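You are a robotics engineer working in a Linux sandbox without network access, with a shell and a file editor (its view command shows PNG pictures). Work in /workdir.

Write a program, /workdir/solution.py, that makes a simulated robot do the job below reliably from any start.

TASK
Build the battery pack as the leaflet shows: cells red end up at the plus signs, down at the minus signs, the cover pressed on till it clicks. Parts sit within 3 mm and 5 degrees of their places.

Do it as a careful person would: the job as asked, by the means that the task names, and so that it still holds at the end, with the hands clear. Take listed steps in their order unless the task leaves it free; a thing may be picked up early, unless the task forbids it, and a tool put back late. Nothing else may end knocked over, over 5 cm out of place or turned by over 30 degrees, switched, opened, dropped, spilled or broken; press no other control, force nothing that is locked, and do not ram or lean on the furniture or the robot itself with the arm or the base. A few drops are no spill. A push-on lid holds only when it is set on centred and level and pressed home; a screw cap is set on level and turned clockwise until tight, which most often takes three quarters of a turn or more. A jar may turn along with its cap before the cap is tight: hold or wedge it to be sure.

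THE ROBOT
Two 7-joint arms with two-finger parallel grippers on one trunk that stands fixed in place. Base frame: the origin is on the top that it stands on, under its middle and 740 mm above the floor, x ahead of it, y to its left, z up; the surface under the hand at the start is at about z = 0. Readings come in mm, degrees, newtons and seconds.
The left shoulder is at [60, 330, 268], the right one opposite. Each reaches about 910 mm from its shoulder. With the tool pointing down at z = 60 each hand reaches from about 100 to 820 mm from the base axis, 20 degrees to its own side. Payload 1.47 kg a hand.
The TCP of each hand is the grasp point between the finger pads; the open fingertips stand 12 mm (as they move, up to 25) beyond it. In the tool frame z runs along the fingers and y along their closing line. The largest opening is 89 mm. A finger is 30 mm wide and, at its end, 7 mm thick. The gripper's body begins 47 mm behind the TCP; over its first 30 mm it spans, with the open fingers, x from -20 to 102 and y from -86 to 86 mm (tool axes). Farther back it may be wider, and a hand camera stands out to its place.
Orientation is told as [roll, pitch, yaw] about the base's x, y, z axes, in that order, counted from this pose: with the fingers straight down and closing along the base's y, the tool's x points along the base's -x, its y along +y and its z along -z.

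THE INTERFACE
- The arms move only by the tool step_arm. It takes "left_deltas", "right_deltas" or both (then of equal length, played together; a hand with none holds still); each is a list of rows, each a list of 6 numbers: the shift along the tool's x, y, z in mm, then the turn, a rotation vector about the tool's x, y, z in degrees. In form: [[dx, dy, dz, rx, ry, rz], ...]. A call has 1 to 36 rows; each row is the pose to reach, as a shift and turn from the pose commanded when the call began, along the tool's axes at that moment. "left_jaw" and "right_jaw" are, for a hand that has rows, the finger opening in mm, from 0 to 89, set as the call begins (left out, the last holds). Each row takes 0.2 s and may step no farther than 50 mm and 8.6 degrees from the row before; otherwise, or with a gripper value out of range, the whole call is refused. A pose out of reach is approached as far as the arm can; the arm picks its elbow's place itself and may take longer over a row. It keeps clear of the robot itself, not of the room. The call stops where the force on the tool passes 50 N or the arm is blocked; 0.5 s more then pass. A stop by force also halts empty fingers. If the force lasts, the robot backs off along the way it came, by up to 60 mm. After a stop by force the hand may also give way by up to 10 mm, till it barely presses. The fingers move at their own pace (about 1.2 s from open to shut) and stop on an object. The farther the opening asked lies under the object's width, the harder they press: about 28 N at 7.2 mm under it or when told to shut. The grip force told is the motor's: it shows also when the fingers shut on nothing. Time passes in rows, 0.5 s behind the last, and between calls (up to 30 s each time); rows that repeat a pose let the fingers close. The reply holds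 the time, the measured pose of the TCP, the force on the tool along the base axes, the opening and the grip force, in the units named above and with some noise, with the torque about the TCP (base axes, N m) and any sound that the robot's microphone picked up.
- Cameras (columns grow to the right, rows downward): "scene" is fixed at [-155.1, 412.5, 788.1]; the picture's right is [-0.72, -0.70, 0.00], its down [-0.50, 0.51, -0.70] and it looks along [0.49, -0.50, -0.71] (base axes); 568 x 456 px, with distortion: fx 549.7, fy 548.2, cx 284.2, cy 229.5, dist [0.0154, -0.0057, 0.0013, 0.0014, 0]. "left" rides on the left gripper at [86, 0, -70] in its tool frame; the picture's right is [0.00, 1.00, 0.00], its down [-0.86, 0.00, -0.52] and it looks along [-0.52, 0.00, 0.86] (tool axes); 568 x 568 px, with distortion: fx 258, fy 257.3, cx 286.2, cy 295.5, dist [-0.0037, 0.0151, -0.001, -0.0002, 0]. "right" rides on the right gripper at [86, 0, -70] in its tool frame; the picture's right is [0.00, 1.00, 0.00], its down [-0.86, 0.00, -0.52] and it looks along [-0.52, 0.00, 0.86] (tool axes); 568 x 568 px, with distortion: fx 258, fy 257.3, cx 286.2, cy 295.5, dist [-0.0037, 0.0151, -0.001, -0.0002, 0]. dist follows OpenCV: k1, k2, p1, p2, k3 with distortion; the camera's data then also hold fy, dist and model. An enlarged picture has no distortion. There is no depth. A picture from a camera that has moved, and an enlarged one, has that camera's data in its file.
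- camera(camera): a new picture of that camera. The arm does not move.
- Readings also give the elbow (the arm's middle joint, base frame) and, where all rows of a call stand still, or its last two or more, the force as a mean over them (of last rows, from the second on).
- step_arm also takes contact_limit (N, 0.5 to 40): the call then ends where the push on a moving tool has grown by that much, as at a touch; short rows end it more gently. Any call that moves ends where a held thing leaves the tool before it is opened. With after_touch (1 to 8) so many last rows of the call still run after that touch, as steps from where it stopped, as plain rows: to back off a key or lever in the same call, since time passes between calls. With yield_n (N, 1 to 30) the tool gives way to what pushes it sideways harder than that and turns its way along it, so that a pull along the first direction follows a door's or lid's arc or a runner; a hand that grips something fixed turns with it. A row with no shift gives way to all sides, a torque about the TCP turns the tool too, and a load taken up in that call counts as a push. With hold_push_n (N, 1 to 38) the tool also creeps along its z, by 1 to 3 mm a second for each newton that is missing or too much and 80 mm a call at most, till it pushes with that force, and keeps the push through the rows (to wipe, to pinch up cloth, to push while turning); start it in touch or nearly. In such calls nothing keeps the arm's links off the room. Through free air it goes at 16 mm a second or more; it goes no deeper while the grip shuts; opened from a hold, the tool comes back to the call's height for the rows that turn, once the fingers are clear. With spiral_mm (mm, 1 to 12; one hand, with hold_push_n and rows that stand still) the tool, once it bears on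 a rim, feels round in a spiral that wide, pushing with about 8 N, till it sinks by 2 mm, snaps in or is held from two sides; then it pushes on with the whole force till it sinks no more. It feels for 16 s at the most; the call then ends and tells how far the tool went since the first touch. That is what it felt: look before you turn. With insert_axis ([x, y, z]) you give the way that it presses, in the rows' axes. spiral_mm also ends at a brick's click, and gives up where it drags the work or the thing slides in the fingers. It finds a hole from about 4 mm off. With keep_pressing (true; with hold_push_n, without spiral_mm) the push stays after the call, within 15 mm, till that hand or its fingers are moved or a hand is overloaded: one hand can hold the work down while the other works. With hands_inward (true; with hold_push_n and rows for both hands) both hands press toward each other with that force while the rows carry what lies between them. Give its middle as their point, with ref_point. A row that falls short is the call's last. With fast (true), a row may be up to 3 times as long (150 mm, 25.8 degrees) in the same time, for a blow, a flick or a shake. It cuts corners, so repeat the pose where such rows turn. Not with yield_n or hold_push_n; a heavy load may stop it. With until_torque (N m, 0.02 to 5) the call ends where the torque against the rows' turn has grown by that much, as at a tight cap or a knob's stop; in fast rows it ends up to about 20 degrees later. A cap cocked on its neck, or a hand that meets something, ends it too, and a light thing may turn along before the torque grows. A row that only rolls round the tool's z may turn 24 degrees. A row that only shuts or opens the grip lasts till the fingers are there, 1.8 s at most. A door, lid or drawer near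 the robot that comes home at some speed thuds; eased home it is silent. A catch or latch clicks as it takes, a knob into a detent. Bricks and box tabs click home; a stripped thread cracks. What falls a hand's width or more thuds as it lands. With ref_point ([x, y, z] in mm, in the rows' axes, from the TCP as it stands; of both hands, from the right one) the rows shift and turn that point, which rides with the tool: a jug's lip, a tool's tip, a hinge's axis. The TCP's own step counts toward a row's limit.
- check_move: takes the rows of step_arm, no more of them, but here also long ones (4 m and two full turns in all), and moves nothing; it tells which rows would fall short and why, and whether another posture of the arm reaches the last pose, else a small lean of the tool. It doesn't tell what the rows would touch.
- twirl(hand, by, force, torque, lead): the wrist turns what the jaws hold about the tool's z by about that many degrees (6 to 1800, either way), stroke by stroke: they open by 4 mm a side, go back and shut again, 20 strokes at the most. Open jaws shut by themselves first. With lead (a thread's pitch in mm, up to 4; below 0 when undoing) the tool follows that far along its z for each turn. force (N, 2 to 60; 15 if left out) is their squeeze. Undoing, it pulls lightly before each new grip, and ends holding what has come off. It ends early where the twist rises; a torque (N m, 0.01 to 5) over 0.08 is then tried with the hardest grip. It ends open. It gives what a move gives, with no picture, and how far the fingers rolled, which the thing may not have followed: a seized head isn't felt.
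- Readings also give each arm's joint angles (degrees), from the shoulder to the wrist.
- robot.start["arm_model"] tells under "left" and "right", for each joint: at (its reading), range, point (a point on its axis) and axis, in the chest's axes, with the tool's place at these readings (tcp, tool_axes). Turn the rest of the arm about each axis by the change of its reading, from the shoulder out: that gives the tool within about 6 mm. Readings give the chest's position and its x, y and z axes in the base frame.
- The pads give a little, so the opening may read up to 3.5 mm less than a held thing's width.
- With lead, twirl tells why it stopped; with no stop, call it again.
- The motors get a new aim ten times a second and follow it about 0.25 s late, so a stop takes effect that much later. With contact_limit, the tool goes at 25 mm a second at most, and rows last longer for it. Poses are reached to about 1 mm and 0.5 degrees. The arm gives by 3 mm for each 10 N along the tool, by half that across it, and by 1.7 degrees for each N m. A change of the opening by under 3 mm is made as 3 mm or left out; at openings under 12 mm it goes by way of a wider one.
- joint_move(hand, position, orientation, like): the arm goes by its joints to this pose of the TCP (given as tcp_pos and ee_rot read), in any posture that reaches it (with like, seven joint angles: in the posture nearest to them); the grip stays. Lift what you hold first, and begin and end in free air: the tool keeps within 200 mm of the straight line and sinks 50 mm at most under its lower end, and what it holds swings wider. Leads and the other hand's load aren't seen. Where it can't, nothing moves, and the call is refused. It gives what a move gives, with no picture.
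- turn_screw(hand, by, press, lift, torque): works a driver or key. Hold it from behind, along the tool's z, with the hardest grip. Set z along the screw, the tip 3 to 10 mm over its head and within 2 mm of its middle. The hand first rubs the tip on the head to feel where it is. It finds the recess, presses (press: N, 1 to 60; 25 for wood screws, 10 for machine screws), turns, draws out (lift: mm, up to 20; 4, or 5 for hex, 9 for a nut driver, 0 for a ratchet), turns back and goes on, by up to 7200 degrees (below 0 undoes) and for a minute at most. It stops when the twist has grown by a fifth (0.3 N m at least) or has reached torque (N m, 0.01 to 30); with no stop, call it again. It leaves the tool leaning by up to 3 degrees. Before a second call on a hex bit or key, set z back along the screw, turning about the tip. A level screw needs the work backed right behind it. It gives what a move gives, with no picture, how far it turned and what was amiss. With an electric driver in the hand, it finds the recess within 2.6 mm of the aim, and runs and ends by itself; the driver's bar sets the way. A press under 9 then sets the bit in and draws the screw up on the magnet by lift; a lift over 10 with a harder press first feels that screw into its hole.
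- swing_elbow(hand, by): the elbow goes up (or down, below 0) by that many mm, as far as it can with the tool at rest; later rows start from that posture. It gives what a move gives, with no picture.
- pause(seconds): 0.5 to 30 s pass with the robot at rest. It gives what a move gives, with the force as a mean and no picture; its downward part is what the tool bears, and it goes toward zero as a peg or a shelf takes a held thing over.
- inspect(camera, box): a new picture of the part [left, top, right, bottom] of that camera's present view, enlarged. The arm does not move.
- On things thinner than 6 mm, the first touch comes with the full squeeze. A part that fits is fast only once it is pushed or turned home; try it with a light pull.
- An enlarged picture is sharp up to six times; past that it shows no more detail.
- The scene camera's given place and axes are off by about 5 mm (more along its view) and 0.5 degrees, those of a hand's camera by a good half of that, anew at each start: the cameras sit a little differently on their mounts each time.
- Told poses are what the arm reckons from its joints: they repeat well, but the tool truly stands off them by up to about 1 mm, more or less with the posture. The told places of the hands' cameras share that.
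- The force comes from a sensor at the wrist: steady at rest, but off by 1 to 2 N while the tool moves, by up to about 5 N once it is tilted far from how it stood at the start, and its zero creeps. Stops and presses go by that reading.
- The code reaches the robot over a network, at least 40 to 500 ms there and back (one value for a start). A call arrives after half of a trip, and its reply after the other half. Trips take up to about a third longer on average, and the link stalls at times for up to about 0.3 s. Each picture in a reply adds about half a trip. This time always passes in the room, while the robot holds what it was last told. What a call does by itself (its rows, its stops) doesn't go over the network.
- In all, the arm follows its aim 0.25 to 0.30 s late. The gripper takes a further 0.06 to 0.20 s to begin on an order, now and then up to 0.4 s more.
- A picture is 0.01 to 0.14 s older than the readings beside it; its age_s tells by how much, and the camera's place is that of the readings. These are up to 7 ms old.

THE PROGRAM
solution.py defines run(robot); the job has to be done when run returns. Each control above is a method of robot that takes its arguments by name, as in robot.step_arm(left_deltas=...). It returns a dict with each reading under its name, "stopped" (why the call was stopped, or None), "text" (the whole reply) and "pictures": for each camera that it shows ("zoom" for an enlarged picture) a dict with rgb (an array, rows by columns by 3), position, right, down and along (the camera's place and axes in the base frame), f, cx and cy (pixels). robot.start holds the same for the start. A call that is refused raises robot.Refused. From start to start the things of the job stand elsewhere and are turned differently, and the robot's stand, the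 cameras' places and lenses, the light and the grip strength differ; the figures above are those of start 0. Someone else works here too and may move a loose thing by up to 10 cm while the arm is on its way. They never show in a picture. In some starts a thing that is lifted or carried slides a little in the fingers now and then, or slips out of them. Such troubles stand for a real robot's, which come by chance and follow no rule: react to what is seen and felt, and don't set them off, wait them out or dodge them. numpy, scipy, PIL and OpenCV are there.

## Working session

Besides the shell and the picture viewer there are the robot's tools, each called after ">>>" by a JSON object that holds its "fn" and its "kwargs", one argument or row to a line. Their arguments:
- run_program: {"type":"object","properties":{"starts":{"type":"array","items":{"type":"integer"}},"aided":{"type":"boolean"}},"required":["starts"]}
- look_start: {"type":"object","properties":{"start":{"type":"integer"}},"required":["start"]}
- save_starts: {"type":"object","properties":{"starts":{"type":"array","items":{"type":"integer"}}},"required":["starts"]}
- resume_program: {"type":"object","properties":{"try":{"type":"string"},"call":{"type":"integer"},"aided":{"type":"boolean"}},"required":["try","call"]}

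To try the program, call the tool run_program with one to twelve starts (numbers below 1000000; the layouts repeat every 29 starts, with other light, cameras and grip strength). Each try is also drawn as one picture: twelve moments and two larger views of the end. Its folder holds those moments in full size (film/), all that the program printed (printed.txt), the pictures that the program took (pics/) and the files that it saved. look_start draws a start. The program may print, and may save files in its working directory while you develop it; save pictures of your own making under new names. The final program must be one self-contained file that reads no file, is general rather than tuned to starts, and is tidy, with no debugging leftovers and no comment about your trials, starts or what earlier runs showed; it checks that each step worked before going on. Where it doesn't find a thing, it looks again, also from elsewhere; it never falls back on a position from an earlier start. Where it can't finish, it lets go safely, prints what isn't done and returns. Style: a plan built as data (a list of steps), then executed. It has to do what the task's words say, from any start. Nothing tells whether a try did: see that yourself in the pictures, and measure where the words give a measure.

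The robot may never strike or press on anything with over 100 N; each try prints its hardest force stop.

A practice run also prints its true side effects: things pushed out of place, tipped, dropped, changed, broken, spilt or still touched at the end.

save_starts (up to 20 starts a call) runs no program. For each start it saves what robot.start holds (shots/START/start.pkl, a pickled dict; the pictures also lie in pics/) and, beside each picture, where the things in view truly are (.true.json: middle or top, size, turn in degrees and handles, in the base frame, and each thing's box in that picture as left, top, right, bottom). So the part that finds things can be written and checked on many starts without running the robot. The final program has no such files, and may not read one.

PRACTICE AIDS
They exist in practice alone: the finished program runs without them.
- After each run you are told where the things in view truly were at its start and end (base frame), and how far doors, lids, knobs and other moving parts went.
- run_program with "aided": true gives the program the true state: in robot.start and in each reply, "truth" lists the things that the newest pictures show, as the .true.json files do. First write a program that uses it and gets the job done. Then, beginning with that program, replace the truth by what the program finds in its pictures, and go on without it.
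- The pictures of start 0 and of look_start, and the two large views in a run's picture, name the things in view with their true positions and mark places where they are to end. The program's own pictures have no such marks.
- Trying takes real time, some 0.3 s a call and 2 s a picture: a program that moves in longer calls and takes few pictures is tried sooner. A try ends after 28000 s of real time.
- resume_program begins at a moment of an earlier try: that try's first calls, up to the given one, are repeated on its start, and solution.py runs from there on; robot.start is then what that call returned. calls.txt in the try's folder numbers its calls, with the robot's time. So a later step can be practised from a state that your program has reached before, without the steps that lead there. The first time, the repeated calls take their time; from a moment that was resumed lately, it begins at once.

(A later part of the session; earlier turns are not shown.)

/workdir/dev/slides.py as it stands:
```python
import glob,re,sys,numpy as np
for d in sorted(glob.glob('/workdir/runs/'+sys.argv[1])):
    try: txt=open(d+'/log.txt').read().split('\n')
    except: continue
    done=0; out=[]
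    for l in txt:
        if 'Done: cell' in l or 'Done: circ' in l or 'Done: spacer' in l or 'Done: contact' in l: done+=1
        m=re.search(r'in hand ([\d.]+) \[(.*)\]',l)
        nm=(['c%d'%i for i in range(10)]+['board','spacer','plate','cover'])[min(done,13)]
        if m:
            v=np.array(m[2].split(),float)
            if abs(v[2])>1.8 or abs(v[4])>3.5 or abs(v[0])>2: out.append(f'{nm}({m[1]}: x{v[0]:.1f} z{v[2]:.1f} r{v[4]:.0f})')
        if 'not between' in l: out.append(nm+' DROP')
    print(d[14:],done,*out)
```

```bash
cd /workdir/runs; for d in 017*; do echo "$d $(grep -c snap $d/log.txt) $(grep 'Trying\|tamp\|REFUSED\|swing' $d/log.txt | cut -c1-80 | paste -sd' ')"; done; tail -14 017_start104/log.txt | cut -c1-170; python3 ../dev/slides.py '017*' | awk 'NF>2'
```

```text
017_start100 1 
017_start104 0 [274 428s] Trying again: the cover does not go in. [310 470s] Trying again: the cover does not go in.
017_start107 1 
017_start108 1 
017_start110 1 
017_start111 1 [196 322s] Trying again: the circuit board does not go in. [228 367s] Trying again: the circuit board does not go in.
017_start113 1 
017_start114 1 
017_start95 1 
017_start97 1 
017_start98 1 [200 315s] Trying again: the spacer is not between the fingers.
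017_start99 1 
Traceback (most recent call last):
  File "solution.py", line 2026, in run
    try: _run(L)
         ~~~~^^^
  File "solution.py", line 1981, in run
    step.action(job, *step.arguments)
    ~~~~~~~~~~~^^^^^^^^^^^^^^^^^^^^^^
  File "solution.py", line 2024, in build_in
    return build(job, part, seat)
  File "solution.py", line 1938, in build_in
    self.build_in(*self.bench.built.pop(), last_seen=self.bench.housing[:3, 3])
    ~~~~~~~~~~~~~^^^^^^^^^^^^^^^^^^^^^^^^^^^^^^^^^^^^^^^^^^^^^^^^^^^^^^^^^^^^^^
TypeError: run.<locals>.build_in() got an unexpected keyword argument 'last_seen'

017_start104 13 cover(0.84: x-2.4 z6.6 r-6)
017_start108 13 spacer(0.91: x0.2 z2.9 r-0) cover(0.85: x-1.2 z-0.2 r-6) cover(0.89: x1.0 z0.6 r5)
017_start110 13 cover(0.89: x-0.2 z2.9 r-3)
017_start111 13 board(0.85: x-1.8 z4.3 r0)
017_start95 13 cover(0.84: x-0.1 z3.0 r0)
017_start98 13 c9(0.85: x-1.8 z2.4 r0) spacer DROP spacer(1.0: x0.5 z2.6 r-0)
017_start99 13 c5(0.96: x0.6 z2.1 r-1)
```

```bash
cd /workdir/runs && awk -F'[[ ]' '$2>=228 && $2<=262' 017_start104/log.txt | cut -c1-130 | head -24; echo; awk -F'[[ ]' '$2>=160 && $2<=184' 017_start111/log.txt | cut -c1-130 | head -20;  awk -F'[[ ]' '$2>=229 && $2<=280' 017_start111/log.txt | grep -v "   fit" | cut -c1-130 | head -20
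```

```text
[229 374s]   shut 58.0 26.9 [ 0.2 -0.7  0.4]
[232 379s]   track 0.78 [ 0.21  0.25  0.21 -0.    0.   -0.14]
[233 379s]   sits 0.87 [-0.    0.02 -0.04  0.06  0.15  0.06]
[235 381s]   in hand 0.84 [-2.37  0.04  6.6  -0.08 -6.13 -0.06]
[237 383s]   in hand 0.85 [ 0.11 -0.1  -0.16 -0.05  0.03 -0.02]
[238 385s]   insert [0. 0.] [ 0.26 -0.38 24.19] rel 0 [-0.1 -0.9  0. ]
[243 390s]   track 0.74 [ 0.23 -0.24  0.24 -0.   -0.   -0.4 ]
[244 390s]   sits 0.74 [-0.12  0.24 -0.07  0.08  0.06  0.31]
[246 392s]   in hand 0.85 [-0.04 -0.03 -0.03 -0.02  0.02  0.03]
[247 394s]   insert [0. 0.] [-0.14 -0.   23.97] rel 0 [ 0.3 -0.4 -0.2]
[249 397s]   insert [1. 0.] [-0.04  0.2  25.07] rel 0 [ 0.1 -0.6 -0.9]
[251 400s]   insert [0. 1.] [-0.74  0.3  25.07] rel 0 [ 0.3 -1.2 -0.7]
[253 403s]   insert [-1.  0.] [ 0.66 -0.5  19.47] rel 0 [ 0.5 -1.3  0.7]
[254 405s]   insert [-1.  0.] [-0.14 -1.5  18.17] rel 0 [-0.2 -1.8 -0.8]
[258 409s]   track 0.68 [-0.83  0.22 -0.2   0.   -0.    0.45]
[259 409s]   sits 0.86 [-0.24 -0.06  0.29  0.    0.24  0.08]
[261 411s]   in hand 0.69 [ 0.07 -0.02 -0.11 -0.   -0.04 -0.06]
[262 414s]   insert [0. 0.] [ 0.73 -0.68 20.99] rel 0 [ 0.  -1.2  0.7]

[161 273s]   shut 4.1 25.6 [-0.5  0.5 -0.3]
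[164 278s]   track 0.8 [ 0.17  0.03 -0.18  0.    0.    0.27]
[166 280s]   in hand 0.85 [-1.75 -0.99  4.29 -0.01  0.34  0.54]
[168 281s]   in hand 0.85 [-0.06 -0.06  0.07  0.01  0.03  0.08]
[169 285s]   insert [0. 0.] [ 0.76  0.39 28.  ] rel 12.1 [ 0.1  1.  -0.5]
[170 286s]   insert [0. 0.] [ 0.36  0.09 27.8 ] rel 12.1 [-0.2  0.4 -0.6]
[174 290s]   track 0.81 [ 0.71 -0.19 -0.02  0.    0.    0.23]
[176 292s]   in hand 0.87 [-0.31 -0.01  0.76  0.1   0.21  0.02]
[177 296s]   insert [0. 0.] [ 0.52  0.11 28.26] rel 11.4 [ 0.3  0.7 -0.1]
[178 297s]   insert [0. 0.] [ 0.32  0.21 28.26] rel 11.4 [0.6 0.8 0.1]
[182 302s]   track 0.8 [ 0.16 -0.34  0.07  0.    0.    0.08]
[184 303s]   in hand 0.84 [-0.08  0.01  0.09  0.05  0.01 -0.06]
[237 384s]   posture right 13 -> 40 [-14. -35.  48. 135.  26.  72. -71.] [ 42. -22.   0. 137.   0.  65. -48.] False
[243 391s] survey [205.91   0.     0.  ]
[243 391s]    mark circuit board 1.93 [180.   0.   0.]
[243 391s]    mark cover 1.49 [0. 0. 0.]
[243 391s]   pick 155 right [224.96  16.88   1.44] tool [224.96  16.89  16.87] -45.0 -0.0 -0.0 -0.0 open 71.0
[245 400s]   take 0.88 [ 0.25  0.25 -0.44 -0.92  0.07 -0.73]
[247 404s]   shut 55.1 27.0 [-0.1  0.   0.9]
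[248 405s]   posture right -26 -> 38 [ 47.   5.  17. 147.  -3.  28. -69.] [  3. -31.  30. 152.  73.  54. 167.] far
[252 414s]   in hand 0.88 [ 0.54 -0.09 -0.4   0.33 -0.87 -0.1 ]
[252 414s]   handover 0.0 45.0 -0.0 -0.0 | 89.0 -1.0 45.0 0.0
[255 419s]   take 0.82 [ 0.06  0.26  0.46  0.98 -0.31  0.91]
[257 423s]   shut 79.9 27.3 [-1.3  2.9  1.7]
[259 426s]   posture right -605 -> 40 [  1. -40.  20. 151.  62.  66. 171.] [  4. -40.   0. 144.  -0.  76. -86.] far
[264 437s]   track 0.78 [ 0.41 -0.12 -0.37  0.   -0.    0.08]
[266 439s]   in hand 0.71 [-0.73  0.53  0.99 -0.02  0.2   0.01]
[267 443s]   insert [0. 0.] [ 0.1  -0.32 34.6 ] rel 18.5 [ 0.5  0.8 -0.3]
[272 447s]   track 0.75 [ 0.23 -0.2  -0.21  0.   -0.   -0.06]
[274 449s]   in hand 0.75 [ 0.03  0.21  0.04  0.02 -0.05  0.01]
[275 453s]   insert [0. 0.] [ 0.56 -0.46 34.56] rel 18.5 [ 0.1  0.6 -0.3]
[277 455s]   insert [1. 0.] [-0.94 -0.36 34.76] rel 18.5 [-0.3  0.7  0.2]
```

```bash
cd /workdir && wc -l src/*.py && cat src/a_core.py src/b_view.py
```

```text
  148 src/a_core.py
  242 src/b_view.py
   53 src/c_housing.py
  376 src/d_parts.py
  129 src/f_room.py
  372 src/g_arm.py
  171 src/h_grips.py
  495 src/i_job.py
 1986 total
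"""Builds the 18 V battery pack as its leaflet shows.

Lengths are in mm, angles in degrees, forces in newtons; a pose is a 4 x 4 matrix.
"""
import dataclasses
import functools
import itertools
from collections import namedtuple

import cv2
import numpy as np
from scipy import ndimage
from scipy.optimize import least_squares
from scipy.spatial import cKDTree
from scipy.spatial.transform import Rotation


class Trouble(Exception):
    """A step did not work out; it may be tried again."""


# ---------------------------------------------------------------- poses

EX, EY, EZ = np.eye(3)
POINT_DOWN = np.diag([-1.0, 1.0, -1.0])


def unit(v):
    v = np.asarray(v, float)
    return v / np.maximum(np.linalg.norm(v, axis=-1, keepdims=True), 1e-9)


def wrap(angle, period=360.0):
    return (angle + period / 2) % period - period / 2


def heading(v):
    return float(np.degrees(np.arctan2(v[1], v[0])))


def angle_between(a, b):
    return float(np.degrees(np.arccos(np.clip(unit(a) @ unit(b), -1, 1))))


def turn(rotvec):
    return cv2.Rodrigues(np.radians(np.asarray(rotvec, float)))[0]


def rotvec_of(matrix):
    return Rotation.from_matrix(matrix[:3, :3]).as_rotvec(degrees=True)


def pose(position=(0, 0, 0), rotation=np.eye(3)):
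    out = np.eye(4)
    out[:3, :3], out[:3, 3] = rotation, position
    return out


def inverse(p):
    return pose(-p[:3, :3].T @ p[:3, 3], p[:3, :3].T)


def carry(p, points):
    return np.asarray(points, float) @ p[:3, :3].T + p[:3, 3]


def from_row(row):
    return pose(row[:3], turn(row[3:]))


def to_row(p):
    return np.r_[p[:3, 3], rotvec_of(p)]


def shifted(p, by):
    return pose(p[:3, 3] + by, p[:3, :3])


def turned_about(p, pivot, rotvec):
    return pose(pivot, turn(rotvec)) @ shifted(p, -pivot)


def spun(p, angles):
    """The pose turned about its own z by each of the angles."""
    return [p @ pose(rotation=turn(angle * EZ)) for angle in angles]


def at_height(p, z):
    return shifted(p, (z - p[2, 3]) * EZ)


def frame(z, x_hint):
    """The rotation with this z axis whose x axis is nearest to the hint."""
    z = unit(z)
    x = unit(x_hint - (x_hint @ z) * z)
    return np.stack([x, np.cross(z, x), z], axis=1)


def tool_pose(position, yaw, lean=(0, 0, 0)):
    return pose(position, turn(yaw * EZ) @ turn(lean) @ POINT_DOWN)


def yaw_and_lean(p):
    rotation = p[:3, :3] @ POINT_DOWN
    quat = Rotation.from_matrix(rotation).as_quat()
    yaw = 2 * np.degrees(np.arctan2(quat[2], quat[3]))
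    return yaw, rotvec_of(turn(-yaw * EZ) @ rotation)


def mean_pose(poses):
    rows = [to_row(inverse(poses[0]) @ p) for p in poses]
    return poses[0] @ from_row(np.mean(rows, axis=0))


def ring(count):
    angles = np.linspace(0, 2 * np.pi, count, endpoint=False)
    return np.stack([np.cos(angles), np.sin(angles), np.zeros(count)], axis=1)


def lattice(xs, ys, zs):
    return np.stack(np.meshgrid(xs, ys, zs, indexing="ij"), axis=-1).reshape(-1, 3).astype(float)


def backed(tool, distance):
    return shifted(tool, -distance * tool[:3, 2])


def apart(a, b):
    """The distance and the angle between two poses."""
    row = to_row(inverse(a) @ b)
    return np.linalg.norm([row[:3], row[3:]], axis=1)


def best_first(rated):
    return sorted(rated, key=lambda entry: -entry[0])


def on_bench(points):
    return ((points > (20, -700, -15)) & (points < (620, 700, 130))).all(axis=-1)


def levelled(p, within=4.0):
    """The pose with its steepest axis made exactly vertical, if it nearly is."""
    axis = max((sign * p[:3, k] for k in range(3) for sign in (1, -1)), key=lambda a: a[2])
    tilt = angle_between(axis, EZ)
    return p if tilt > within else pose(p[:3, 3], turn(tilt * unit(np.cross(axis, EZ))) @ p[:3, :3])


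# ---------------------------------------------------------------- pictures

# How strongly a pixel shows a tone; an outline is where its tone falls off.
TONES = {
    "light": lambda r, g, b: (r + g + b) / 3,
    "dark": lambda r, g, b: -(r + g + b) / 3,
    "green": lambda r, g, b: np.maximum(g - 0.65 * r - 0.35 * b, -15),
    "red": lambda r, g, b: np.maximum(r - 1.4 * g, 0),
    "blue": lambda r, g, b: b - r,
    "yellow": lambda r, g, b: np.maximum(np.minimum(r, 1.5 * g) - 1.8 * b, 0),
    "white": lambda r, g, b: np.minimum(b, r),
}

# Whether a pixel has a colour.
COLOURS = {
    "green": lambda r, g, b: (0.88 * g > 0.65 * r + 0.35 * b + 3) & (g > b),
    "red": lambda r, g, b: (r > 1.3 * g + 10) & (r - g > 4 * (g - b)),
    "blue": lambda r, g, b: (b > 1.15 * r + 6) & (b > 1.1 * g + 4),
}

# Points of an outline, the ways along and out of it, and the tone on its inner side.
Edge = namedtuple("Edge", "points along out tone")


class View:
    """One picture without distortion, with the corrected pose of its camera."""

    def __init__(self, picture, correction=np.eye(4)):
        self.focal = picture["f"]
        self.matrix = np.array([[self.focal, 0, picture["cx"]], [0, picture.get("fy", self.focal), picture["cy"]], EZ])
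        self.rgb = np.asarray(picture["rgb"], np.float32)
        if np.any(picture.get("dist", 0)):
            self.rgb = cv2.undistort(self.rgb, self.matrix, np.asarray(picture["dist"], float))
        self.size = np.array(self.rgb.shape[1::-1])
        axes = np.stack([picture["right"], picture["down"], picture["along"]], axis=1)
        self.told = pose(picture["position"], Rotation.from_matrix(axes).as_matrix())
        self.camera = self.told @ correction
        self.eye = self.camera[:3, 3]
        self.free = np.pad(np.ones(self.size[::-1] - 4, np.float32), 2)
        self._layers = {}

    def project(self, points, camera=None):
        local = carry(inverse(self.camera if camera is None else camera), points)
        slopes = np.clip(local[..., :2] / np.maximum(local[..., 2:], 1.0), -3, 3)
        return slopes * self.matrix.diagonal()[:2] + self.matrix[:2, 2]

    def on_level(self, pixels, z):
        """Where the rays through these pixels meet the height z."""
        pixels = np.reshape(pixels, (-1, 2))
        rays = np.c_[pixels, np.ones(len(pixels))] @ (self.camera[:3, :3] @ np.linalg.inv(self.matrix)).T
        return self.eye + rays * ((z - self.eye[2]) / np.minimum(rays[:, 2:], -0.05))

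    def shows(self, points):
        return self.read(self.free, points) > 0.5

    def fill(self, layer, corners, value):
        """Paints the shape of a convex body into a layer."""
        cv2.fillConvexPoly(layer, cv2.convexHull(self.project(corners).astype(np.int32)), value)

    def tone(self, name):
        if ("tone", name) not in self._layers:
            self._layers["tone", name] = TONES[name](*cv2.split(self.rgb))
        return self._layers["tone", name]

    def mask(self, name):
        if ("mask", name) not in self._layers:
            smooth = cv2.GaussianBlur(self.rgb, (0, 0), 0.7)
            self._layers["mask", name] = COLOURS[name](*cv2.split(smooth)).astype(np.float32)
        return self._layers["mask", name]

    def read(self, layer, points, outside=0.0):
        """The layer's values where these points appear."""
        return sample(layer, self.project(points), outside)

    def on_plane(self, layer, plane, reach, step):
        """The layer redrawn round a pose on its plane; rows run along its x and columns along its y."""
        spread = np.array([[0, step, -reach], [step, 0, -reach], EZ])
        warp = self.matrix @ (inverse(self.camera) @ plane)[:3, [0, 1, 3]] @ spread
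        return cv2.warpPerspective(layer, warp, (int(2 * reach / step),) * 2,
                                   flags=cv2.INTER_LINEAR | cv2.WARP_INVERSE_MAP)


def sample(layer, pixels, outside=0.0):
    return ndimage.map_coordinates(layer, [pixels[..., 1], pixels[..., 0]], order=1, cval=outside)


def line_edge(start, end, out, tone, least=10):
    start, end = np.asarray(start, float), np.asarray(end, float)
    count = int(np.clip(np.linalg.norm(end - start) / 2, least, 12))
    points = start + np.outer((np.arange(count) + 2) / (count + 3), end - start)
    return Edge(points, np.tile(unit(end - start), (count, 1)), np.tile(unit(out), (count, 1)), tone)


def circle_edge(centre, radius, tone, count=28):
    out = ring(count)
    return Edge(np.asarray(centre) + radius * out, np.cross(EZ, out), out, tone)


def rectangle_edges(centre, length, width, tone, least=10):
    centre, x, y = np.asarray(centre, float), length / 2 * EX, width / 2 * EY
    return [line_edge(centre + out - side, centre + out + side, out, tone, least)
            for out, side in ((x, y), (-x, y), (y, x), (-y, x))]


def some_of(edge, keep):
    return Edge(edge.points[keep], edge.along[keep], edge.out[keep], edge.tone)


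def carry_edge(p, edge):
    return Edge(carry(p, edge.points), edge.along @ p[:3, :3].T, edge.out @ p[:3, :3].T, edge.tone)


def inside_out(edge):
    return edge._replace(out=-edge.out)


# Outline points of a model, the pixels where they were found, the normals there and mm per pixel.
Matches = namedtuple("Matches", "points pixels normals scale tried")


def match_edges(view, outline, where, reach):
    """Seeks each outline point across the outline, up to `reach` mm either way."""
    edges = outline(carry(inverse(where), view.eye), where[2, :3])
    parts, tried = [], 0
    for tone in sorted({edge.tone for edge in edges}):
        points, along, out = (np.concatenate([edge[k] for edge in edges if edge.tone == tone]) for k in range(3))
        seen = view.shows(carry(where, points))
        if not seen.any():
            continue
        points, along, out = points[seen], along[seen], out[seen]
        tried += len(points)
        pixels = view.project(carry(where, points))
        tangents = unit(view.project(carry(where, points + 0.1 * along)) - pixels)
        normals = tangents[:, ::-1] * [1, -1]
        outward = view.project(carry(where, points + 0.1 * out)) - pixels
        normals *= np.where((normals * outward).sum(axis=1) < 0, -1, 1)[:, None]
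        scale = carry(inverse(view.camera) @ where, points)[:, 2] / view.focal
        span = int(np.clip(reach / np.median(scale), 2, 90))
        steps = np.arange(-span - 3, span + 4)
        grid = (pixels[:, None, None] + steps[None, :, None, None] * normals[:, None, None]
                + np.array([-1.5, 0, 1.5])[None, None, :, None] * tangents[:, None, None])
        profile = sample(view.tone(tone), grid, np.nan).mean(axis=2)
        fall = np.nan_to_num(-ndimage.gaussian_filter1d(profile, 1.0, axis=1, order=1, mode="nearest"))
        before, here, after = fall[:, 2:-4], fall[:, 3:-3], fall[:, 4:-2]
        merit = np.where((here >= before) & (here > after) & (here > 1.0), np.sqrt(np.abs(here)), 0)
        best = np.argmax(merit * np.exp(-0.7 * (steps[3:-3] / span) ** 2), axis=1)
        pick = np.arange(len(points)), best
        bend = np.minimum(before[pick] - 2 * here[pick] + after[pick], -1e-6)
        offset = best - span + (before[pick] - after[pick]) / (2 * bend)
        found = merit[pick] > 0
        parts.append([a[found] for a in (points, pixels + offset[:, None] * normals, normals, scale)])
    if not parts:
        return Matches(np.zeros((0, 3)), np.zeros((0, 2)), np.zeros((0, 2)), np.zeros(0), 0)
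    return Matches(*(np.concatenate(column) for column in zip(*parts)), tried)


def misses(view, matches, where, camera=None):
    """By how many mm the model's outline points miss the pixels found for them."""
    pixels = view.project(carry(where, matches.points), camera)
    return ((pixels - matches.pixels) * matches.normals).sum(axis=1) * matches.scale


def fit(views, outline, guess, doubt, reaches=(5, 2.5, 1.2, 0.8), axes=None):
    """Fits a model to the views; gives its pose and the share of its outline that was found.

    `outline` maps an eye and the way up, in the model's frame, to the edges seen from there;
    `doubt` is how far off the guess may be along and about `axes`, by default its own.
    """
    def moved(r):
        return axes @ from_row(r) @ inverse(axes) @ guess

    axes = guess if axes is None else axes
    doubt = np.asarray(doubt, float)
    row, share = np.zeros(6), 0.0
    for reach in reaches:
        where = moved(row)
        matched = [match_edges(v, outline, where, reach) for v in views]
        scale = np.concatenate([m.scale for m in matched])
        if len(scale) < 8:
            return guess, 0.0

        def errors(r):
            return np.concatenate([misses(v, m, moved(r)) for v, m in zip(views, matched)])

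        for spread in (reach / 2, reach / 4, reach / 6, reach / 6):
            spread = np.maximum(spread, 0.5 * scale)
            error = errors(row)
            slope = np.stack([(errors(row + 0.01 * step) - error) / 0.01 for step in np.eye(6)], axis=1)
            weight = 1 / (1 + (error / spread) ** 2) ** 2 / (2 * spread) ** 2
            row = row - np.linalg.solve(slope.T @ (slope * weight[:, None]) + np.diag(doubt ** -2.0),
                                        slope.T @ (weight * error) + row / doubt ** 2)
        share = (np.abs(errors(row)) < np.maximum(0.4, scale)).sum() / sum(m.tried for m in matched)
    return moved(row), float(share)


def sweep(view, outline, near):
    """Slides and turns a model over the bench round a pose; gives the pose where its edges show best."""
    edges = outline(carry(inverse(near), view.eye), near[2, :3])
    shifts = lattice(np.arange(-114, 115, 3), np.arange(-114, 115, 3), [0])
    best = -np.inf, near
    for yaw in range(-30, 31, 3):
        where, contrast = near @ pose(rotation=turn(yaw * EZ)), 0
        for points, _, out, tone in edges:
            inner, outer = (view.read(view.tone(tone), shifts[:, None] + carry(where, (points + side * out)[::3]))
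                            for side in (-1.5, 1.5))
            contrast = contrast + np.tanh((inner - outer) / 10).sum(axis=1)
        if contrast.max() > best[0]:
            best = contrast.max(), shifted(where, shifts[np.argmax(contrast)])
    return best[1]


def match_pattern(view, layer, pattern, planes, reach, step):
    """On each plane, how like the layer a flat pattern looks at best, and at which pose; the best come first.

    `pattern` is a picture of one pixel a mm whose rows run along the thing's x.
    """
    small = cv2.resize(pattern, None, fx=1 / step, fy=1 / step, interpolation=cv2.INTER_AREA)
    small = (small - small.mean()) / (small.size * small.std())
    grain = (0.02 * np.ptp(layer)) ** 2 + 1e-6
    layer = cv2.GaussianBlur(layer, (0, 0), 0.4 * step * view.focal / max(view.eye[2] - 50, 50))
    found = []
    for plane in planes:
        flat = view.on_plane(layer, plane, reach, step)
        product = cv2.matchTemplate(flat, small, cv2.TM_CCORR)
        mean, square = (cv2.boxFilter(a, -1, small.shape[::-1], anchor=(0, 0))[:len(product), :product.shape[1]]
                        for a in (flat, flat * flat))
        _, likeness, _, peak = cv2.minMaxLoc(product / np.sqrt(np.abs(square - mean * mean) + grain))
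        where = plane @ pose([*(step * (peak[::-1] + (np.array(small.shape) - 1) / 2) - reach), 0])
        found.append((likeness * on_bench(where[:3, 3]), where))
    return best_first(found)


def paint(length, width, ground, patches):
    """A pattern of patches (x, y, length, width, value); a patch without a width is a disc."""
    x, y = np.meshgrid(np.arange(length) - (length - 1) / 2, np.arange(width) - (width - 1) / 2, indexing="ij")
    pattern = np.full((length, width), ground, np.float32)
    for px, py, a, b, value in patches:
        inside = np.hypot(x - px, y - py) < a / 2 if b is None else (abs(x - px) < a / 2) & (abs(y - py) < b / 2)
        pattern[inside] = value
    return pattern
```

```bash
cd /workdir && cat src/i_job.py
```

```text
# ---------------------------------------------------------------- the job

TRIES = 12
HOVER_HEIGHT = 36.0

# Sideways shifts to try where a part catches on a rim; it is lined up anew for each round.
NUDGE_ROUNDS = [np.r_[np.zeros((1, 3)), nudges] for nudges in (ring(0), ring(4), 1.5 * ring(8)[1::2], 2.2 * ring(8))]


class Job:
    """The steps that the plan is made of."""

    def __init__(self, robot):
        self.rig, self.bench = Rig(robot), None

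    # -- getting ready

    def find_housing(self):
        spotted = [spot_housing(View(picture)) for picture in self.rig.readings["pictures"].values()]
        for arm, y in itertools.product(self.rig.arms, (160, 300)):
            if best_first(spotted)[0][0] < 0.65:
                arm.travel(tool_pose([340, y * arm.side, 320], 180))
                spotted.append(spot_housing(arm.look_at(box_round(pose([340, 0, 0]), (150, 400, 0)))))
        likeness, where = best_first(spotted)[0]
        if likeness < 0.6:
            raise Trouble("the housing is nowhere to be seen")
        self.bench = Bench(where, [arm.shoulder for arm in self.rig.arms])
        for arm in self.rig.arms:
            arm.side_room = max(arm.side_room, arm.side * where[1, 3] + 520)

    def parking(self, arm):
        return tool_pose([340, self.bench.housing[1, 3] + 360 * arm.side, 270], arm.work_yaw)

    def ready_arms(self):
        """Parks both arms with their joints far from the ends of their ranges."""
        for arm in sorted(self.rig.arms, key=lambda a: a.side * (a.aim - self.parking(a))[1, 3]):
            parked = self.parking(arm)
            way_in = arm.path(parked, tool_pose(self.bench.housing[:3, 3] + 120 * EZ, arm.work_yaw))
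            joints = max(arm.postures(parked, range(-30, 46, 15)), key=lambda j: arm.margin(j, way_in))
            if not arm.take_posture(parked, joints):
                arm.travel(parked)

    def park(self, arm):
        if apart(arm.aim, self.parking(arm))[0] > 70:
            arm.travel(self.parking(arm))

    def make_way_for(self, arm):
        self.park(self.rig.other(arm))

    def measure_housing(self, hand):
        """Looks at the empty housing from several sides, which also tells how the camera sits on the hand."""
        arm = getattr(self.rig, hand)
        self.make_way_for(arm)
        views, guesses = [], []
        for swing, height, slant in ((75, 165, 22), (0, 150, 22), (-70, 160, 26), (-20, 190, 30), (40, 140, 28), (0, 200, 16)):
            try:
                arm.travel(vantage(self.bench.housing[:3, 3], height, arm.work_yaw + swing * arm.side, slant), 89)
            except Trouble:
                continue
            view = arm.look_at(box_round(self.bench.housing, (85, 50, 0)))
            likeness, guess = spot_housing(view, self.bench.housing)
            if likeness < 0.6:
                likeness, guess = spot_housing(view)
            if likeness > 0.6:
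                views.append(view)
                guesses.append(guess)
                self.bench.housing = guess
            if len(views) >= 3:
                arm.correction, arm.housing, agreement = calibrate(views, guesses)
                DBG('agreement', agreement)
                if agreement > 0.75:
                    self.bench.housing = arm.housing
                    return
        raise Trouble(f"the {hand} camera gives no steady view of the housing")

    # -- finding the parts

    def still_needed(self, part):
        return sum(p is part for _, p, _ in LEAFLET) - sum(thing.part is part for thing in self.bench.built)

    def stations(self, arm, spot):
        middle = self.bench.housing[1, 3]
        x, out = np.clip(spot[0], 345, 375), min(arm.side * (spot[1] - middle), 320)
        return [tool_pose([x + dx, middle + arm.side * (out + dy), 240], arm.work_yaw)
                for dx, dy in ((-60, -50), (70, -30), (-20, 90))]

    def survey(self, spot, wanted):
        """Looks at the bench round a spot from three places and notes the parts there."""
        def effort(arm):
            own_side = arm.side * (spot[1] - self.bench.housing[1, 3]) > 0
            return sum(map(arm.awkwardness, self.stations(arm, spot))) - 150 * own_side

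        arm = min(self.rig.arms, key=effort)
        self.make_way_for(arm)
        stations, views = self.stations(arm, spot), []
        while stations:
            stations.sort(key=lambda station: apart(arm.aim, station)[0])
            arm.travel(stations.pop(0), 89)
            views.append(arm.look_at(box_round(pose([*spot[:2], 30]), (185, 160, 0))))
        DBG('survey', spot)
        for part in filter(self.still_needed, (CELL, BOARD, SPACER, PLATE, COVER)):
            found = [where for where in find(part, views, part is wanted) if abs(where[1, 3] - spot[1]) < 190
                     and not (part is COVER and self.bench.on_leaflet(where[:3, 3]))]
            for thing in self.bench.loose_of(part):
                in_view = sum(view.shows(box_round(thing.where, part.size / 2)).all() for view in views) >= 2
                seen_again = any(part is not CELL or apart(thing.where, where)[0] < 20 for where in found)
                if seen_again or in_view and abs(thing.where[1, 3] - spot[1]) < 170:
                    self.bench.forget(thing)
            for where in found if part is CELL else found[:1]:
                flip, self.bench.way_known[part] = way_round(part, views, where)
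                self.note(Thing(part, where @ flip))
        self.rig.free_height = max(FREE_HEIGHT, self.bench.highest() + 15)

    def note(self, thing):
        """Notes a thing as loose, unless it is a cell that stands the right way up in a bore."""
        local = inverse(self.bench.housing) @ thing.where
        for _, part, seat in LEAFLET:
            if part is thing.part is CELL and apart(seat, local)[0] < 9 and seat[2, 2] * local[2, 2] > 0.98:
                if not self.bench.filled(seat):
                    self.bench.built.append(Thing(part, seat))
                return
        self.bench.loose.append(thing)

    def search(self, part, last_seen):
        """Surveys where a part was last seen, then the bench round the housing, till all its kind are found."""
        housing = self.bench.housing[:3, 3]
        side = 1 if part in (CELL, BOARD) else -1
        if last_seen is not None:
            self.survey(last_seen, part)
        for dx, dy in ((-25, 265), (-25, 20), (-25, -265), (-190, 100), (-190, -140), (-25, 480), (130, 330)):
            if len(self.bench.loose_of(part)) >= self.still_needed(part):
                break
            self.survey(housing + [dx, side * dy, 0], part)
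        if not self.bench.loose_of(part):
            raise Trouble(f"no loose {part.name} is to be seen")

    # -- handling

    def take(self, pick):
        """From just short of a thing, looks at it once more and closes the fingers on it."""
        arm, (part, where), grip, _ = pick
        view = arm.look_at(box_round(where, part.size / 2 + 12))
        tilt = 1 if np.abs(where[2, :3]).max() > 0.9999 else 4
        seen, share = max((fit([view], part.outline, where @ pose(slip), (2.5, 2.5, 2, tilt, tilt, 2), (5, 3, 1.5, 0.8),
                               pose(where[:3, 3])) for slip in part.slips), key=lambda fitted: fitted[1])
        DBG('  take', round(share, 2), to_row(inverse(where) @ seen))
        if share < 0.4 or apart(where, seen)[0] > 12:
            raise Lost(f"the {part.name} is no longer where it was seen", where[:3, 3])
        seen, target = levelled(seen), levelled(seen) @ grip.tool
        lined_up = backed(target, (target - arm.aim)[:3, 3] @ target[:3, 2] - 5)
        dip = max(finger_reach(grip.width) - finger_reach(arm.opening), 0) + 0.5
        way_in = arm.route(arm.aim, lined_up, 5) + arm.route(lined_up, arm.raised(target, dip + 0.5), 5)
        if arm.play(way_in, contact_limit=5):
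            DBG('  touched, short', to_row(inverse(target) @ arm.measured), arm.reading('contact_force'))
            if apart(target, arm.measured)[0] > max(grip.overlap, 1.5) + 2:
                raise Lost(f"the fingers met something on their way to the {part.name}", where[:3, 3])
            arm.move(backed(arm.measured, dip))
        arm.set_jaw(0)
        DBG('  shut', arm.opening, arm.reading('gripper_force'), arm.reading('contact_force'))
        if not max(grip.width - 4, 1.5) < arm.opening < grip.width + 3:
            arm.set_jaw(pick.opening)
            raise Lost(f"the fingers did not close squarely on the {part.name}", where[:3, 3])
        held = inverse(arm.measured) @ seen
        held[1, 3] = 0
        arm.grip = grip._replace(tool=inverse(held))

    def drag(self, arm, tool, shift):
        """Bears lightly on a thing with the fingertips and slides it along."""
        DBG('  drag', arm.name, tool[:3, 3], *np.round(np.hstack(yaw_and_lean(tool))), shift)
        self.bench.failed_drags.append(unit(shift))
        self.make_way_for(arm)
        arm.travel(shifted(tool, 15 * EZ), 4, then=tool)
        if arm.feel(shifted(tool, -6 * EZ), 3):
            arm.step(arm.route(arm.aim, shifted(arm.aim, shift), 3), hold_push_n=3)
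        arm.move(arm.aloft(arm.aim))

    def pick_up(self, planner):
        things = self.bench.loose_of(planner.part)
        things = [thing for thing in things if self.bench.at_housing(thing.where[:3, 3])] or things
        pick = planner.pick(things)
        if pick is None:
            self.drag(*planner.drag(things[0]))
            raise Lost(f"the {planner.part.name} first had to be drawn into the open", things[0].where[:3, 3])
        arm, tool = pick.arm, pick.thing.where @ pick.grip.tool
        self.make_way_for(arm)
        self.bench.failed_picks.append(tool)
        arm.travel(backed(tool, planner.part.bite + 16), pick.opening, then=tool)
        self.bench.forget(pick.thing)
        self.take(pick)
        if arm.feel(shifted(arm.aim, 22 * EZ), 12):
            arm.let_go(pick.opening - arm.opening)
            raise Lost(f"the {planner.part.name} does not come free", tool[:3, 3])
        self.bench.failed_picks.pop()

    def measure_grip(self, arm):
        """Sees how the part sits in the fingers now; it can only have slid along the pads."""
        part = arm.grip.part
        view = arm.look_at(box_round(arm.load, part.size / 2 + 14))
        tool = arm.tool_at(view)
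        expected, pads = tool @ inverse(arm.grip.tool), backed(tool, part.bite / 2 - finger_reach(arm.opening))
        best, best_share = expected, 0.0
        for slide, tilt in itertools.product((0, 5), (0, 7, -7, 15, -15, 25, -25)):
            guess = pads @ from_row([0, 0, slide, 0, tilt, 0]) @ inverse(pads) @ expected
            seen, share = fit([view], part.outline, guess, (2, 1, 2, 0.5, 3, 0.5), (4, 2, 1, 0.7), pads)
            if share > best_share + 0.03:
                best, best_share = seen, share
            if share > 0.8:
                break
        DBG('  in hand', round(best_share, 2), to_row(inverse(pads) @ best @ inverse(expected) @ pads))
        if best_share > 0.3:
            arm.grip = arm.grip._replace(tool=inverse(best) @ tool)

    def hand_over(self, planner, giver):
        """Passes the part to the other hand, which takes it from another side."""
        _, pick = planner.handover(giver, giver.grip, 2)
        if pick is None:
            raise Trouble(f"the other hand cannot take the {planner.part.name}")
        taker = pick.arm
        self.make_way_for(giver)
        giver.travel(pick.thing.where @ giver.grip.tool)
        self.measure_grip(giver)
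        pick = pick._replace(thing=Thing(planner.part, giver.load))
        tool = pick.thing.where @ pick.grip.tool
        DBG('  handover', *np.round(np.hstack(yaw_and_lean(giver.aim))), '|', *np.round(np.hstack(yaw_and_lean(tool))))
        taker.travel(backed(tool, 80), pick.opening, then=tool)
        try:
            taker.move(backed(tool, planner.part.bite + 16))
            giver.check_grip()
            self.take(pick)
        except Trouble:
            taker.move(backed(tool, 80))
            raise
        giver.let_go(12)
        giver.move(backed(giver.aim, 70))
        return taker

    def show(self, holder):
        """Turns the part's broad faces toward the other hand's camera, to see which way round it is."""
        part, viewer = holder.grip.part, self.rig.other(holder)
        for yaw in (180, 0) if holder.grip.width == part.size.min() else (90, -90):
            self.make_way_for(holder)
            holder.travel(tool_pose(MEETING_PLACE, yaw))
            viewer.travel(tool_pose(MEETING_PLACE + [0, 200 * viewer.side, 60], -viewer.work_yaw), 89)
            view = viewer.look_at(box_round(holder.load, part.size / 2 + 14))
            where, _ = fit([view], part.outline, holder.load, (3, 3, 3, 3, 3, 3))
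            flip, self.bench.way_known[part] = way_round(part, [view], where)
            holder.check_grip()
            holder.grip = holder.grip._replace(tool=flip @ holder.grip.tool)
            if self.bench.way_known[part]:
                return
        raise Trouble(f"it cannot be seen which way round the {part.name} is")

    def track_housing(self, arm):
        """Sees where the housing stands now, for its jig can slide."""
        def fitted(view, guess):
            return fit([view], self.bench.outline, guess, (3, 3, 0.7, 0.02, 0.02, 1.5), (3.5, 2, 1, 0.7))

        known = arm.housing
        seen, share = fitted(arm.look_past_load(box_round(known, (80, 45, 0))), known)
        DBG('  track', round(share, 2), to_row(inverse(known) @ seen))
        if share < 0.5:
            arm.travel(arm.aloft(vantage(known[:3, 3], 260, arm.work_yaw, -10)))
            view = arm.look_past_load(box_round(known, (180, 150, 0)))
            seen, share = fitted(view, sweep(view, self.bench.outline, known))
            DBG('  swept', round(share, 2), to_row(inverse(known) @ seen))
        if share < 0.5:
            raise Trouble("the housing is not seen where it stood")
        arm.housing = self.bench.housing = seen
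        if (apart(known, seen) > (2.5, 1.5)).any():
            other = self.rig.other(arm)
            other.housing = seen @ inverse(known) @ other.housing

    def line_up(self, planner, arm):
        """Holds the part above its seat; gives the seating, or None if this grip will not do."""
        held_by_edge = abs(arm.grip.tool[np.argmin(planner.part.size), 2]) < 0.6
        if held_by_edge and not self.bench.way_known[planner.part]:
            self.show(arm)
        for looked in range(4):
            _, seating = planner.seating(arm, arm.grip)
            if seating is None:
                return None
            hover = self.hover(arm, seating)
            if not looked:
                self.make_way_for(arm)
                arm.travel(arm.aloft(shifted(hover, (arm.housing[:3, 3] - carry(hover, LENS)) * [1, 1, 0])), then=hover)
                self.track_housing(arm)
                if planner.part is COVER and not self.sits(arm, self.bench.built[-1]):
                    raise Trouble("the contact plate is no longer in its place")
            elif (apart(hover, arm.aim) < (4, 3)).all():
                return seating
            arm.move(self.hover(arm, seating))
            self.measure_grip(arm)
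        raise Trouble(f"the {planner.part.name} does not sit still in the fingers")

    @staticmethod
    def hover(arm, seating):
        return arm.raised(arm.housing @ seating.seat @ arm.grip.tool, DECK_HEIGHT + HOVER_HEIGHT)

    @staticmethod
    def lower(arm, seating, nudges):
        """Lowers the part into its guides, nudging it aside where it catches on their rim; tells how far is left."""
        part, release = arm.grip.part, seating.release
        home = arm.housing @ seating.seat @ arm.grip.tool
        slow = np.arange(part.entry + 2, part.entry - 3, -1.5)
        left = arm.measured[2, 3] - home[2, 3]
        for nudge in nudges:
            line = shifted(home, turn(heading(home[:, 0]) * EZ) @ nudge)
            for _ in range(2):
                levels = np.r_[np.arange(left, slow[0] + 1, -5), slow, np.arange(slow[-1] - 4, 0, -4)]
                levels = [left, *levels[(levels < left) & (levels > release)], release]
                arm.play([shifted(line, z * EZ) for z in levels], contact_limit=4)
                left = arm.measured[2, 3] - home[2, 3]
                DBG('  insert', np.round(nudge[:2], 1), (arm.measured - home)[:3, 3], 'rel', round(release, 1), arm.reading('contact_force'))
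                if left < release + 2:
                    return left
                if abs(left - part.entry) < 3:
                    break
            else:
                return left
            arm.move(shifted(line, (left + 2.5) * EZ))
            left += 2.5
        return left

    def insert(self, planner, arm):
        """Brings the part far enough into its guides, changing hands if need be; tells which hand did."""
        part = planner.part
        for nudges in NUDGE_ROUNDS:
            for _ in range(5):
                seating = self.line_up(planner, arm)
                if seating:
                    break
                arm = self.hand_over(planner, arm)
            else:
                raise Trouble(f"no grip lets the {part.name} go in")
            left = self.lower(arm, seating, nudges)
            if left < max(seating.release + 2, {CELL: part.fall, COVER: 4}.get(part, 0)):
                return arm
            arm.feel(shifted(arm.aim, max(part.entry + 4 - left, 2) * EZ), 12)
            arm.move(arm.aloft(arm.aim, 25))
            if left > part.entry + 8 and len(nudges) > 1:
                raise Lost(f"something is in the way of the {part.name}", arm.housing[:3, 3])
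        raise Trouble(f"the {part.name} does not go in")

    def press_home(self, arm):
        """Presses the held cover down until it clicks; a light pull shows if a silent one holds."""
        self.rig.sounds.clear()
        for force in (26, 38):
            arm.step([arm.aim] * 9, hold_push_n=force, insert_axis=(-arm.aim[2, :3]).tolist())
            DBG('  press', force, arm.measured[:3, 3], arm.reading('contact_force'))
            if any(word in sound for sound in self.rig.sounds for word in ("snap", "click")):
                return
        if not arm.feel(shifted(arm.aim, 6 * EZ), 3.5, 0.5):
            raise Trouble("the cover does not click")

    def sits(self, arm, thing):
        """Whether the top of the part is seen at its seat."""
        home = arm.housing @ thing.where
        view = arm.look_past_load(box_round(home, thing.part.size / 2 + 10))
        outline = functools.partial(self.bench.top_outline, thing)
        seen, share = fit([view], outline, arm.housing, (0.8, 0.8, 2, 0.7, 0.7, 0.7), (2.5, 1.2, 0.7), home)
        error = to_row(inverse(home) @ seen @ thing.where)
        DBG('  sits', round(share, 2), error)
        return share > 0.55 and (np.abs(error) < (2.5, 2.5, 3.5, 3, 3, 3)).all()

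    def look_over(self, arm, thing):
        """Whether the part is seen at its seat, from behind the housing or else from before it."""
        self.make_way_for(arm)
        for swing in (45, -40):
            arm.travel(vantage((arm.housing @ thing.where)[:3, 3], 170, arm.work_yaw + swing * arm.side, 18), 70)
            if self.sits(arm, thing):
                return True
        return False

    @staticmethod
    def tamp(arm, thing):
        """Pushes lightly on both ends of a part that may have stuck on its way down."""
        part, seat = thing
        for end in (-0.3, 0.3, 0):
            spot = carry(arm.housing, seat[:3, 3] + part.size * [end, 0, 0.5])
            tool = backed(tool_pose(spot, arm.work_yaw), finger_reach(0))
            arm.travel(arm.aloft(tool), 0)
            arm.feel(tool, 5)

    def put_in(self, planner, arm):
        """Brings the held part to its seat, lets go and looks whether it is there."""
        part, seat = thing = Thing(planner.part, planner.seat)
        arm = self.insert(planner, arm)
        if part is COVER:
            self.press_home(arm)
        arm.let_go(RELEASE_GAP)
        arm.move(arm.aloft(arm.aim, 15))
        if part is CELL and self.sits(arm, thing) or self.look_over(arm, thing):
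            return
        if part in (BOARD, SPACER, PLATE):
            DBG('  tamp')
            self.tamp(arm, thing)
        raise Lost(f"the {part.name} is not seen in its place", (arm.housing @ seat)[:3, 3])

    def set_down(self, arm):
        """Puts the held part on a free spot of the bench, and tells where."""
        spot, held = self.bench.free_spot(), arm.grip.tool
        upright = tool_pose(spot, 180 - 45 * arm.side)
        tool = pose(spot, (levelled(upright @ inverse(held), 30) @ held)[:3, :3])
        arm.move(arm.aloft(arm.aim, 50))
        self.make_way_for(arm)
        arm.travel(arm.aloft(tool, 50), then=arm.raised(tool, 0))
        arm.move(arm.raised(tool, 70))
        arm.feel(arm.raised(tool, -4), 4)
        arm.let_go(16)
        arm.move(arm.aloft(arm.aim))
        return spot

    def holder(self):
        return next((arm for arm in self.rig.arms if arm.grip), None)

    def found_seated(self, thing, last_seen):
        """Whether a part that was last seen at the housing is in its seat after all."""
        arm = self.rig.left if self.bench.housing[1, 3] > 0 else self.rig.right
        return last_seen is not None and self.bench.at_housing(last_seen) and self.look_over(arm, thing)

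    def build_in(self, part, seat, last_seen=None):
        """Fetches one part and seats it, starting over from what is seen whenever that goes wrong."""
        planner, tries_in_hand = Planner(self.rig, self.bench, part, seat), 0
        self.bench.failed_picks, self.bench.failed_drags = [], []
        for _ in range(TRIES):
            if self.bench.filled(seat):
                return
            try:
                if not self.holder():
                    if self.found_seated(Thing(part, seat), last_seen):
                        break
                    self.search(part, last_seen)
                    if self.bench.filled(seat):
                        return
                    last_seen, tries_in_hand = None, 0
                    self.pick_up(planner)
                if tries_in_hand < 2:
                    tries_in_hand += 1
                    self.put_in(planner, self.holder())
                    break
                last_seen = self.set_down(self.holder())
            except Trouble as trouble:
                print(f"Trying again: {trouble}.")
                last_seen = trouble.place if isinstance(trouble, Lost) else last_seen
                continue
            if part is COVER:
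                self.build_in(*self.bench.built.pop(), last_seen=self.bench.housing[:3, 3])
        else:
            raise Trouble(f"the {part.name} is not in its place after {TRIES} tries")
        self.bench.built.append(Thing(part, seat))

    def withdraw(self):
        """Sets down what is still held and takes the hands away."""
        for arm in sorted(self.rig.arms, key=lambda a: a.grip is None):
            try:
                if arm.grip:
                    self.set_down(arm)
                self.park(arm)
            except Trouble as trouble:
                print(f"The {arm.name} hand is not clear: {trouble}.")


# ---------------------------------------------------------------- the plan

SIGNS = dict(zip(COLUMNS, "+-+-+"))

# The leaflet's order: what goes in, and its seat in the housing's frame.
LEAFLET = [(f"cell, red end {end}, in bore {number}", CELL, pose([x, y, -12.3], turn(flip * EX)))
           for sign, end, flip in (("+", "up", 0), ("-", "down", 180))
           for number, (x, y) in enumerate(BORES, 1) if SIGNS[x] == sign]
LEAFLET += [("circuit board in its slot", BOARD, pose([*SLOT[:2], -8.3])),
            ("spacer over the cells", SPACER, pose([0, GRID_Y, 4.5])),
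            ("contact plate on the pins", PLATE, pose([0, GRID_Y, 22.7])),
            ("cover pressed on", COVER, pose([0, 0, 16.5]))]

Step = namedtuple("Step", "title action arguments")


def make_plan():
    return [Step("housing found", Job.find_housing, ()),
            Step("arms ready", Job.ready_arms, ()),
            *(Step(f"housing measured by the {hand} hand", Job.measure_housing, (hand,)) for hand in ("right", "left")),
            *(Step(title, Job.build_in, (part, seat)) for title, part, seat in LEAFLET)]


def run(robot):
    job, plan = Job(robot), make_plan()
    for number, step in enumerate(plan):
        try:
            step.action(job, *step.arguments)
        except Trouble as trouble:
            print(f"Stopped: {trouble}. Not done: {'; '.join(left.title for left in plan[number:])}.")
            break
        print(f"Done: {step.title}.")
    job.withdraw()
```

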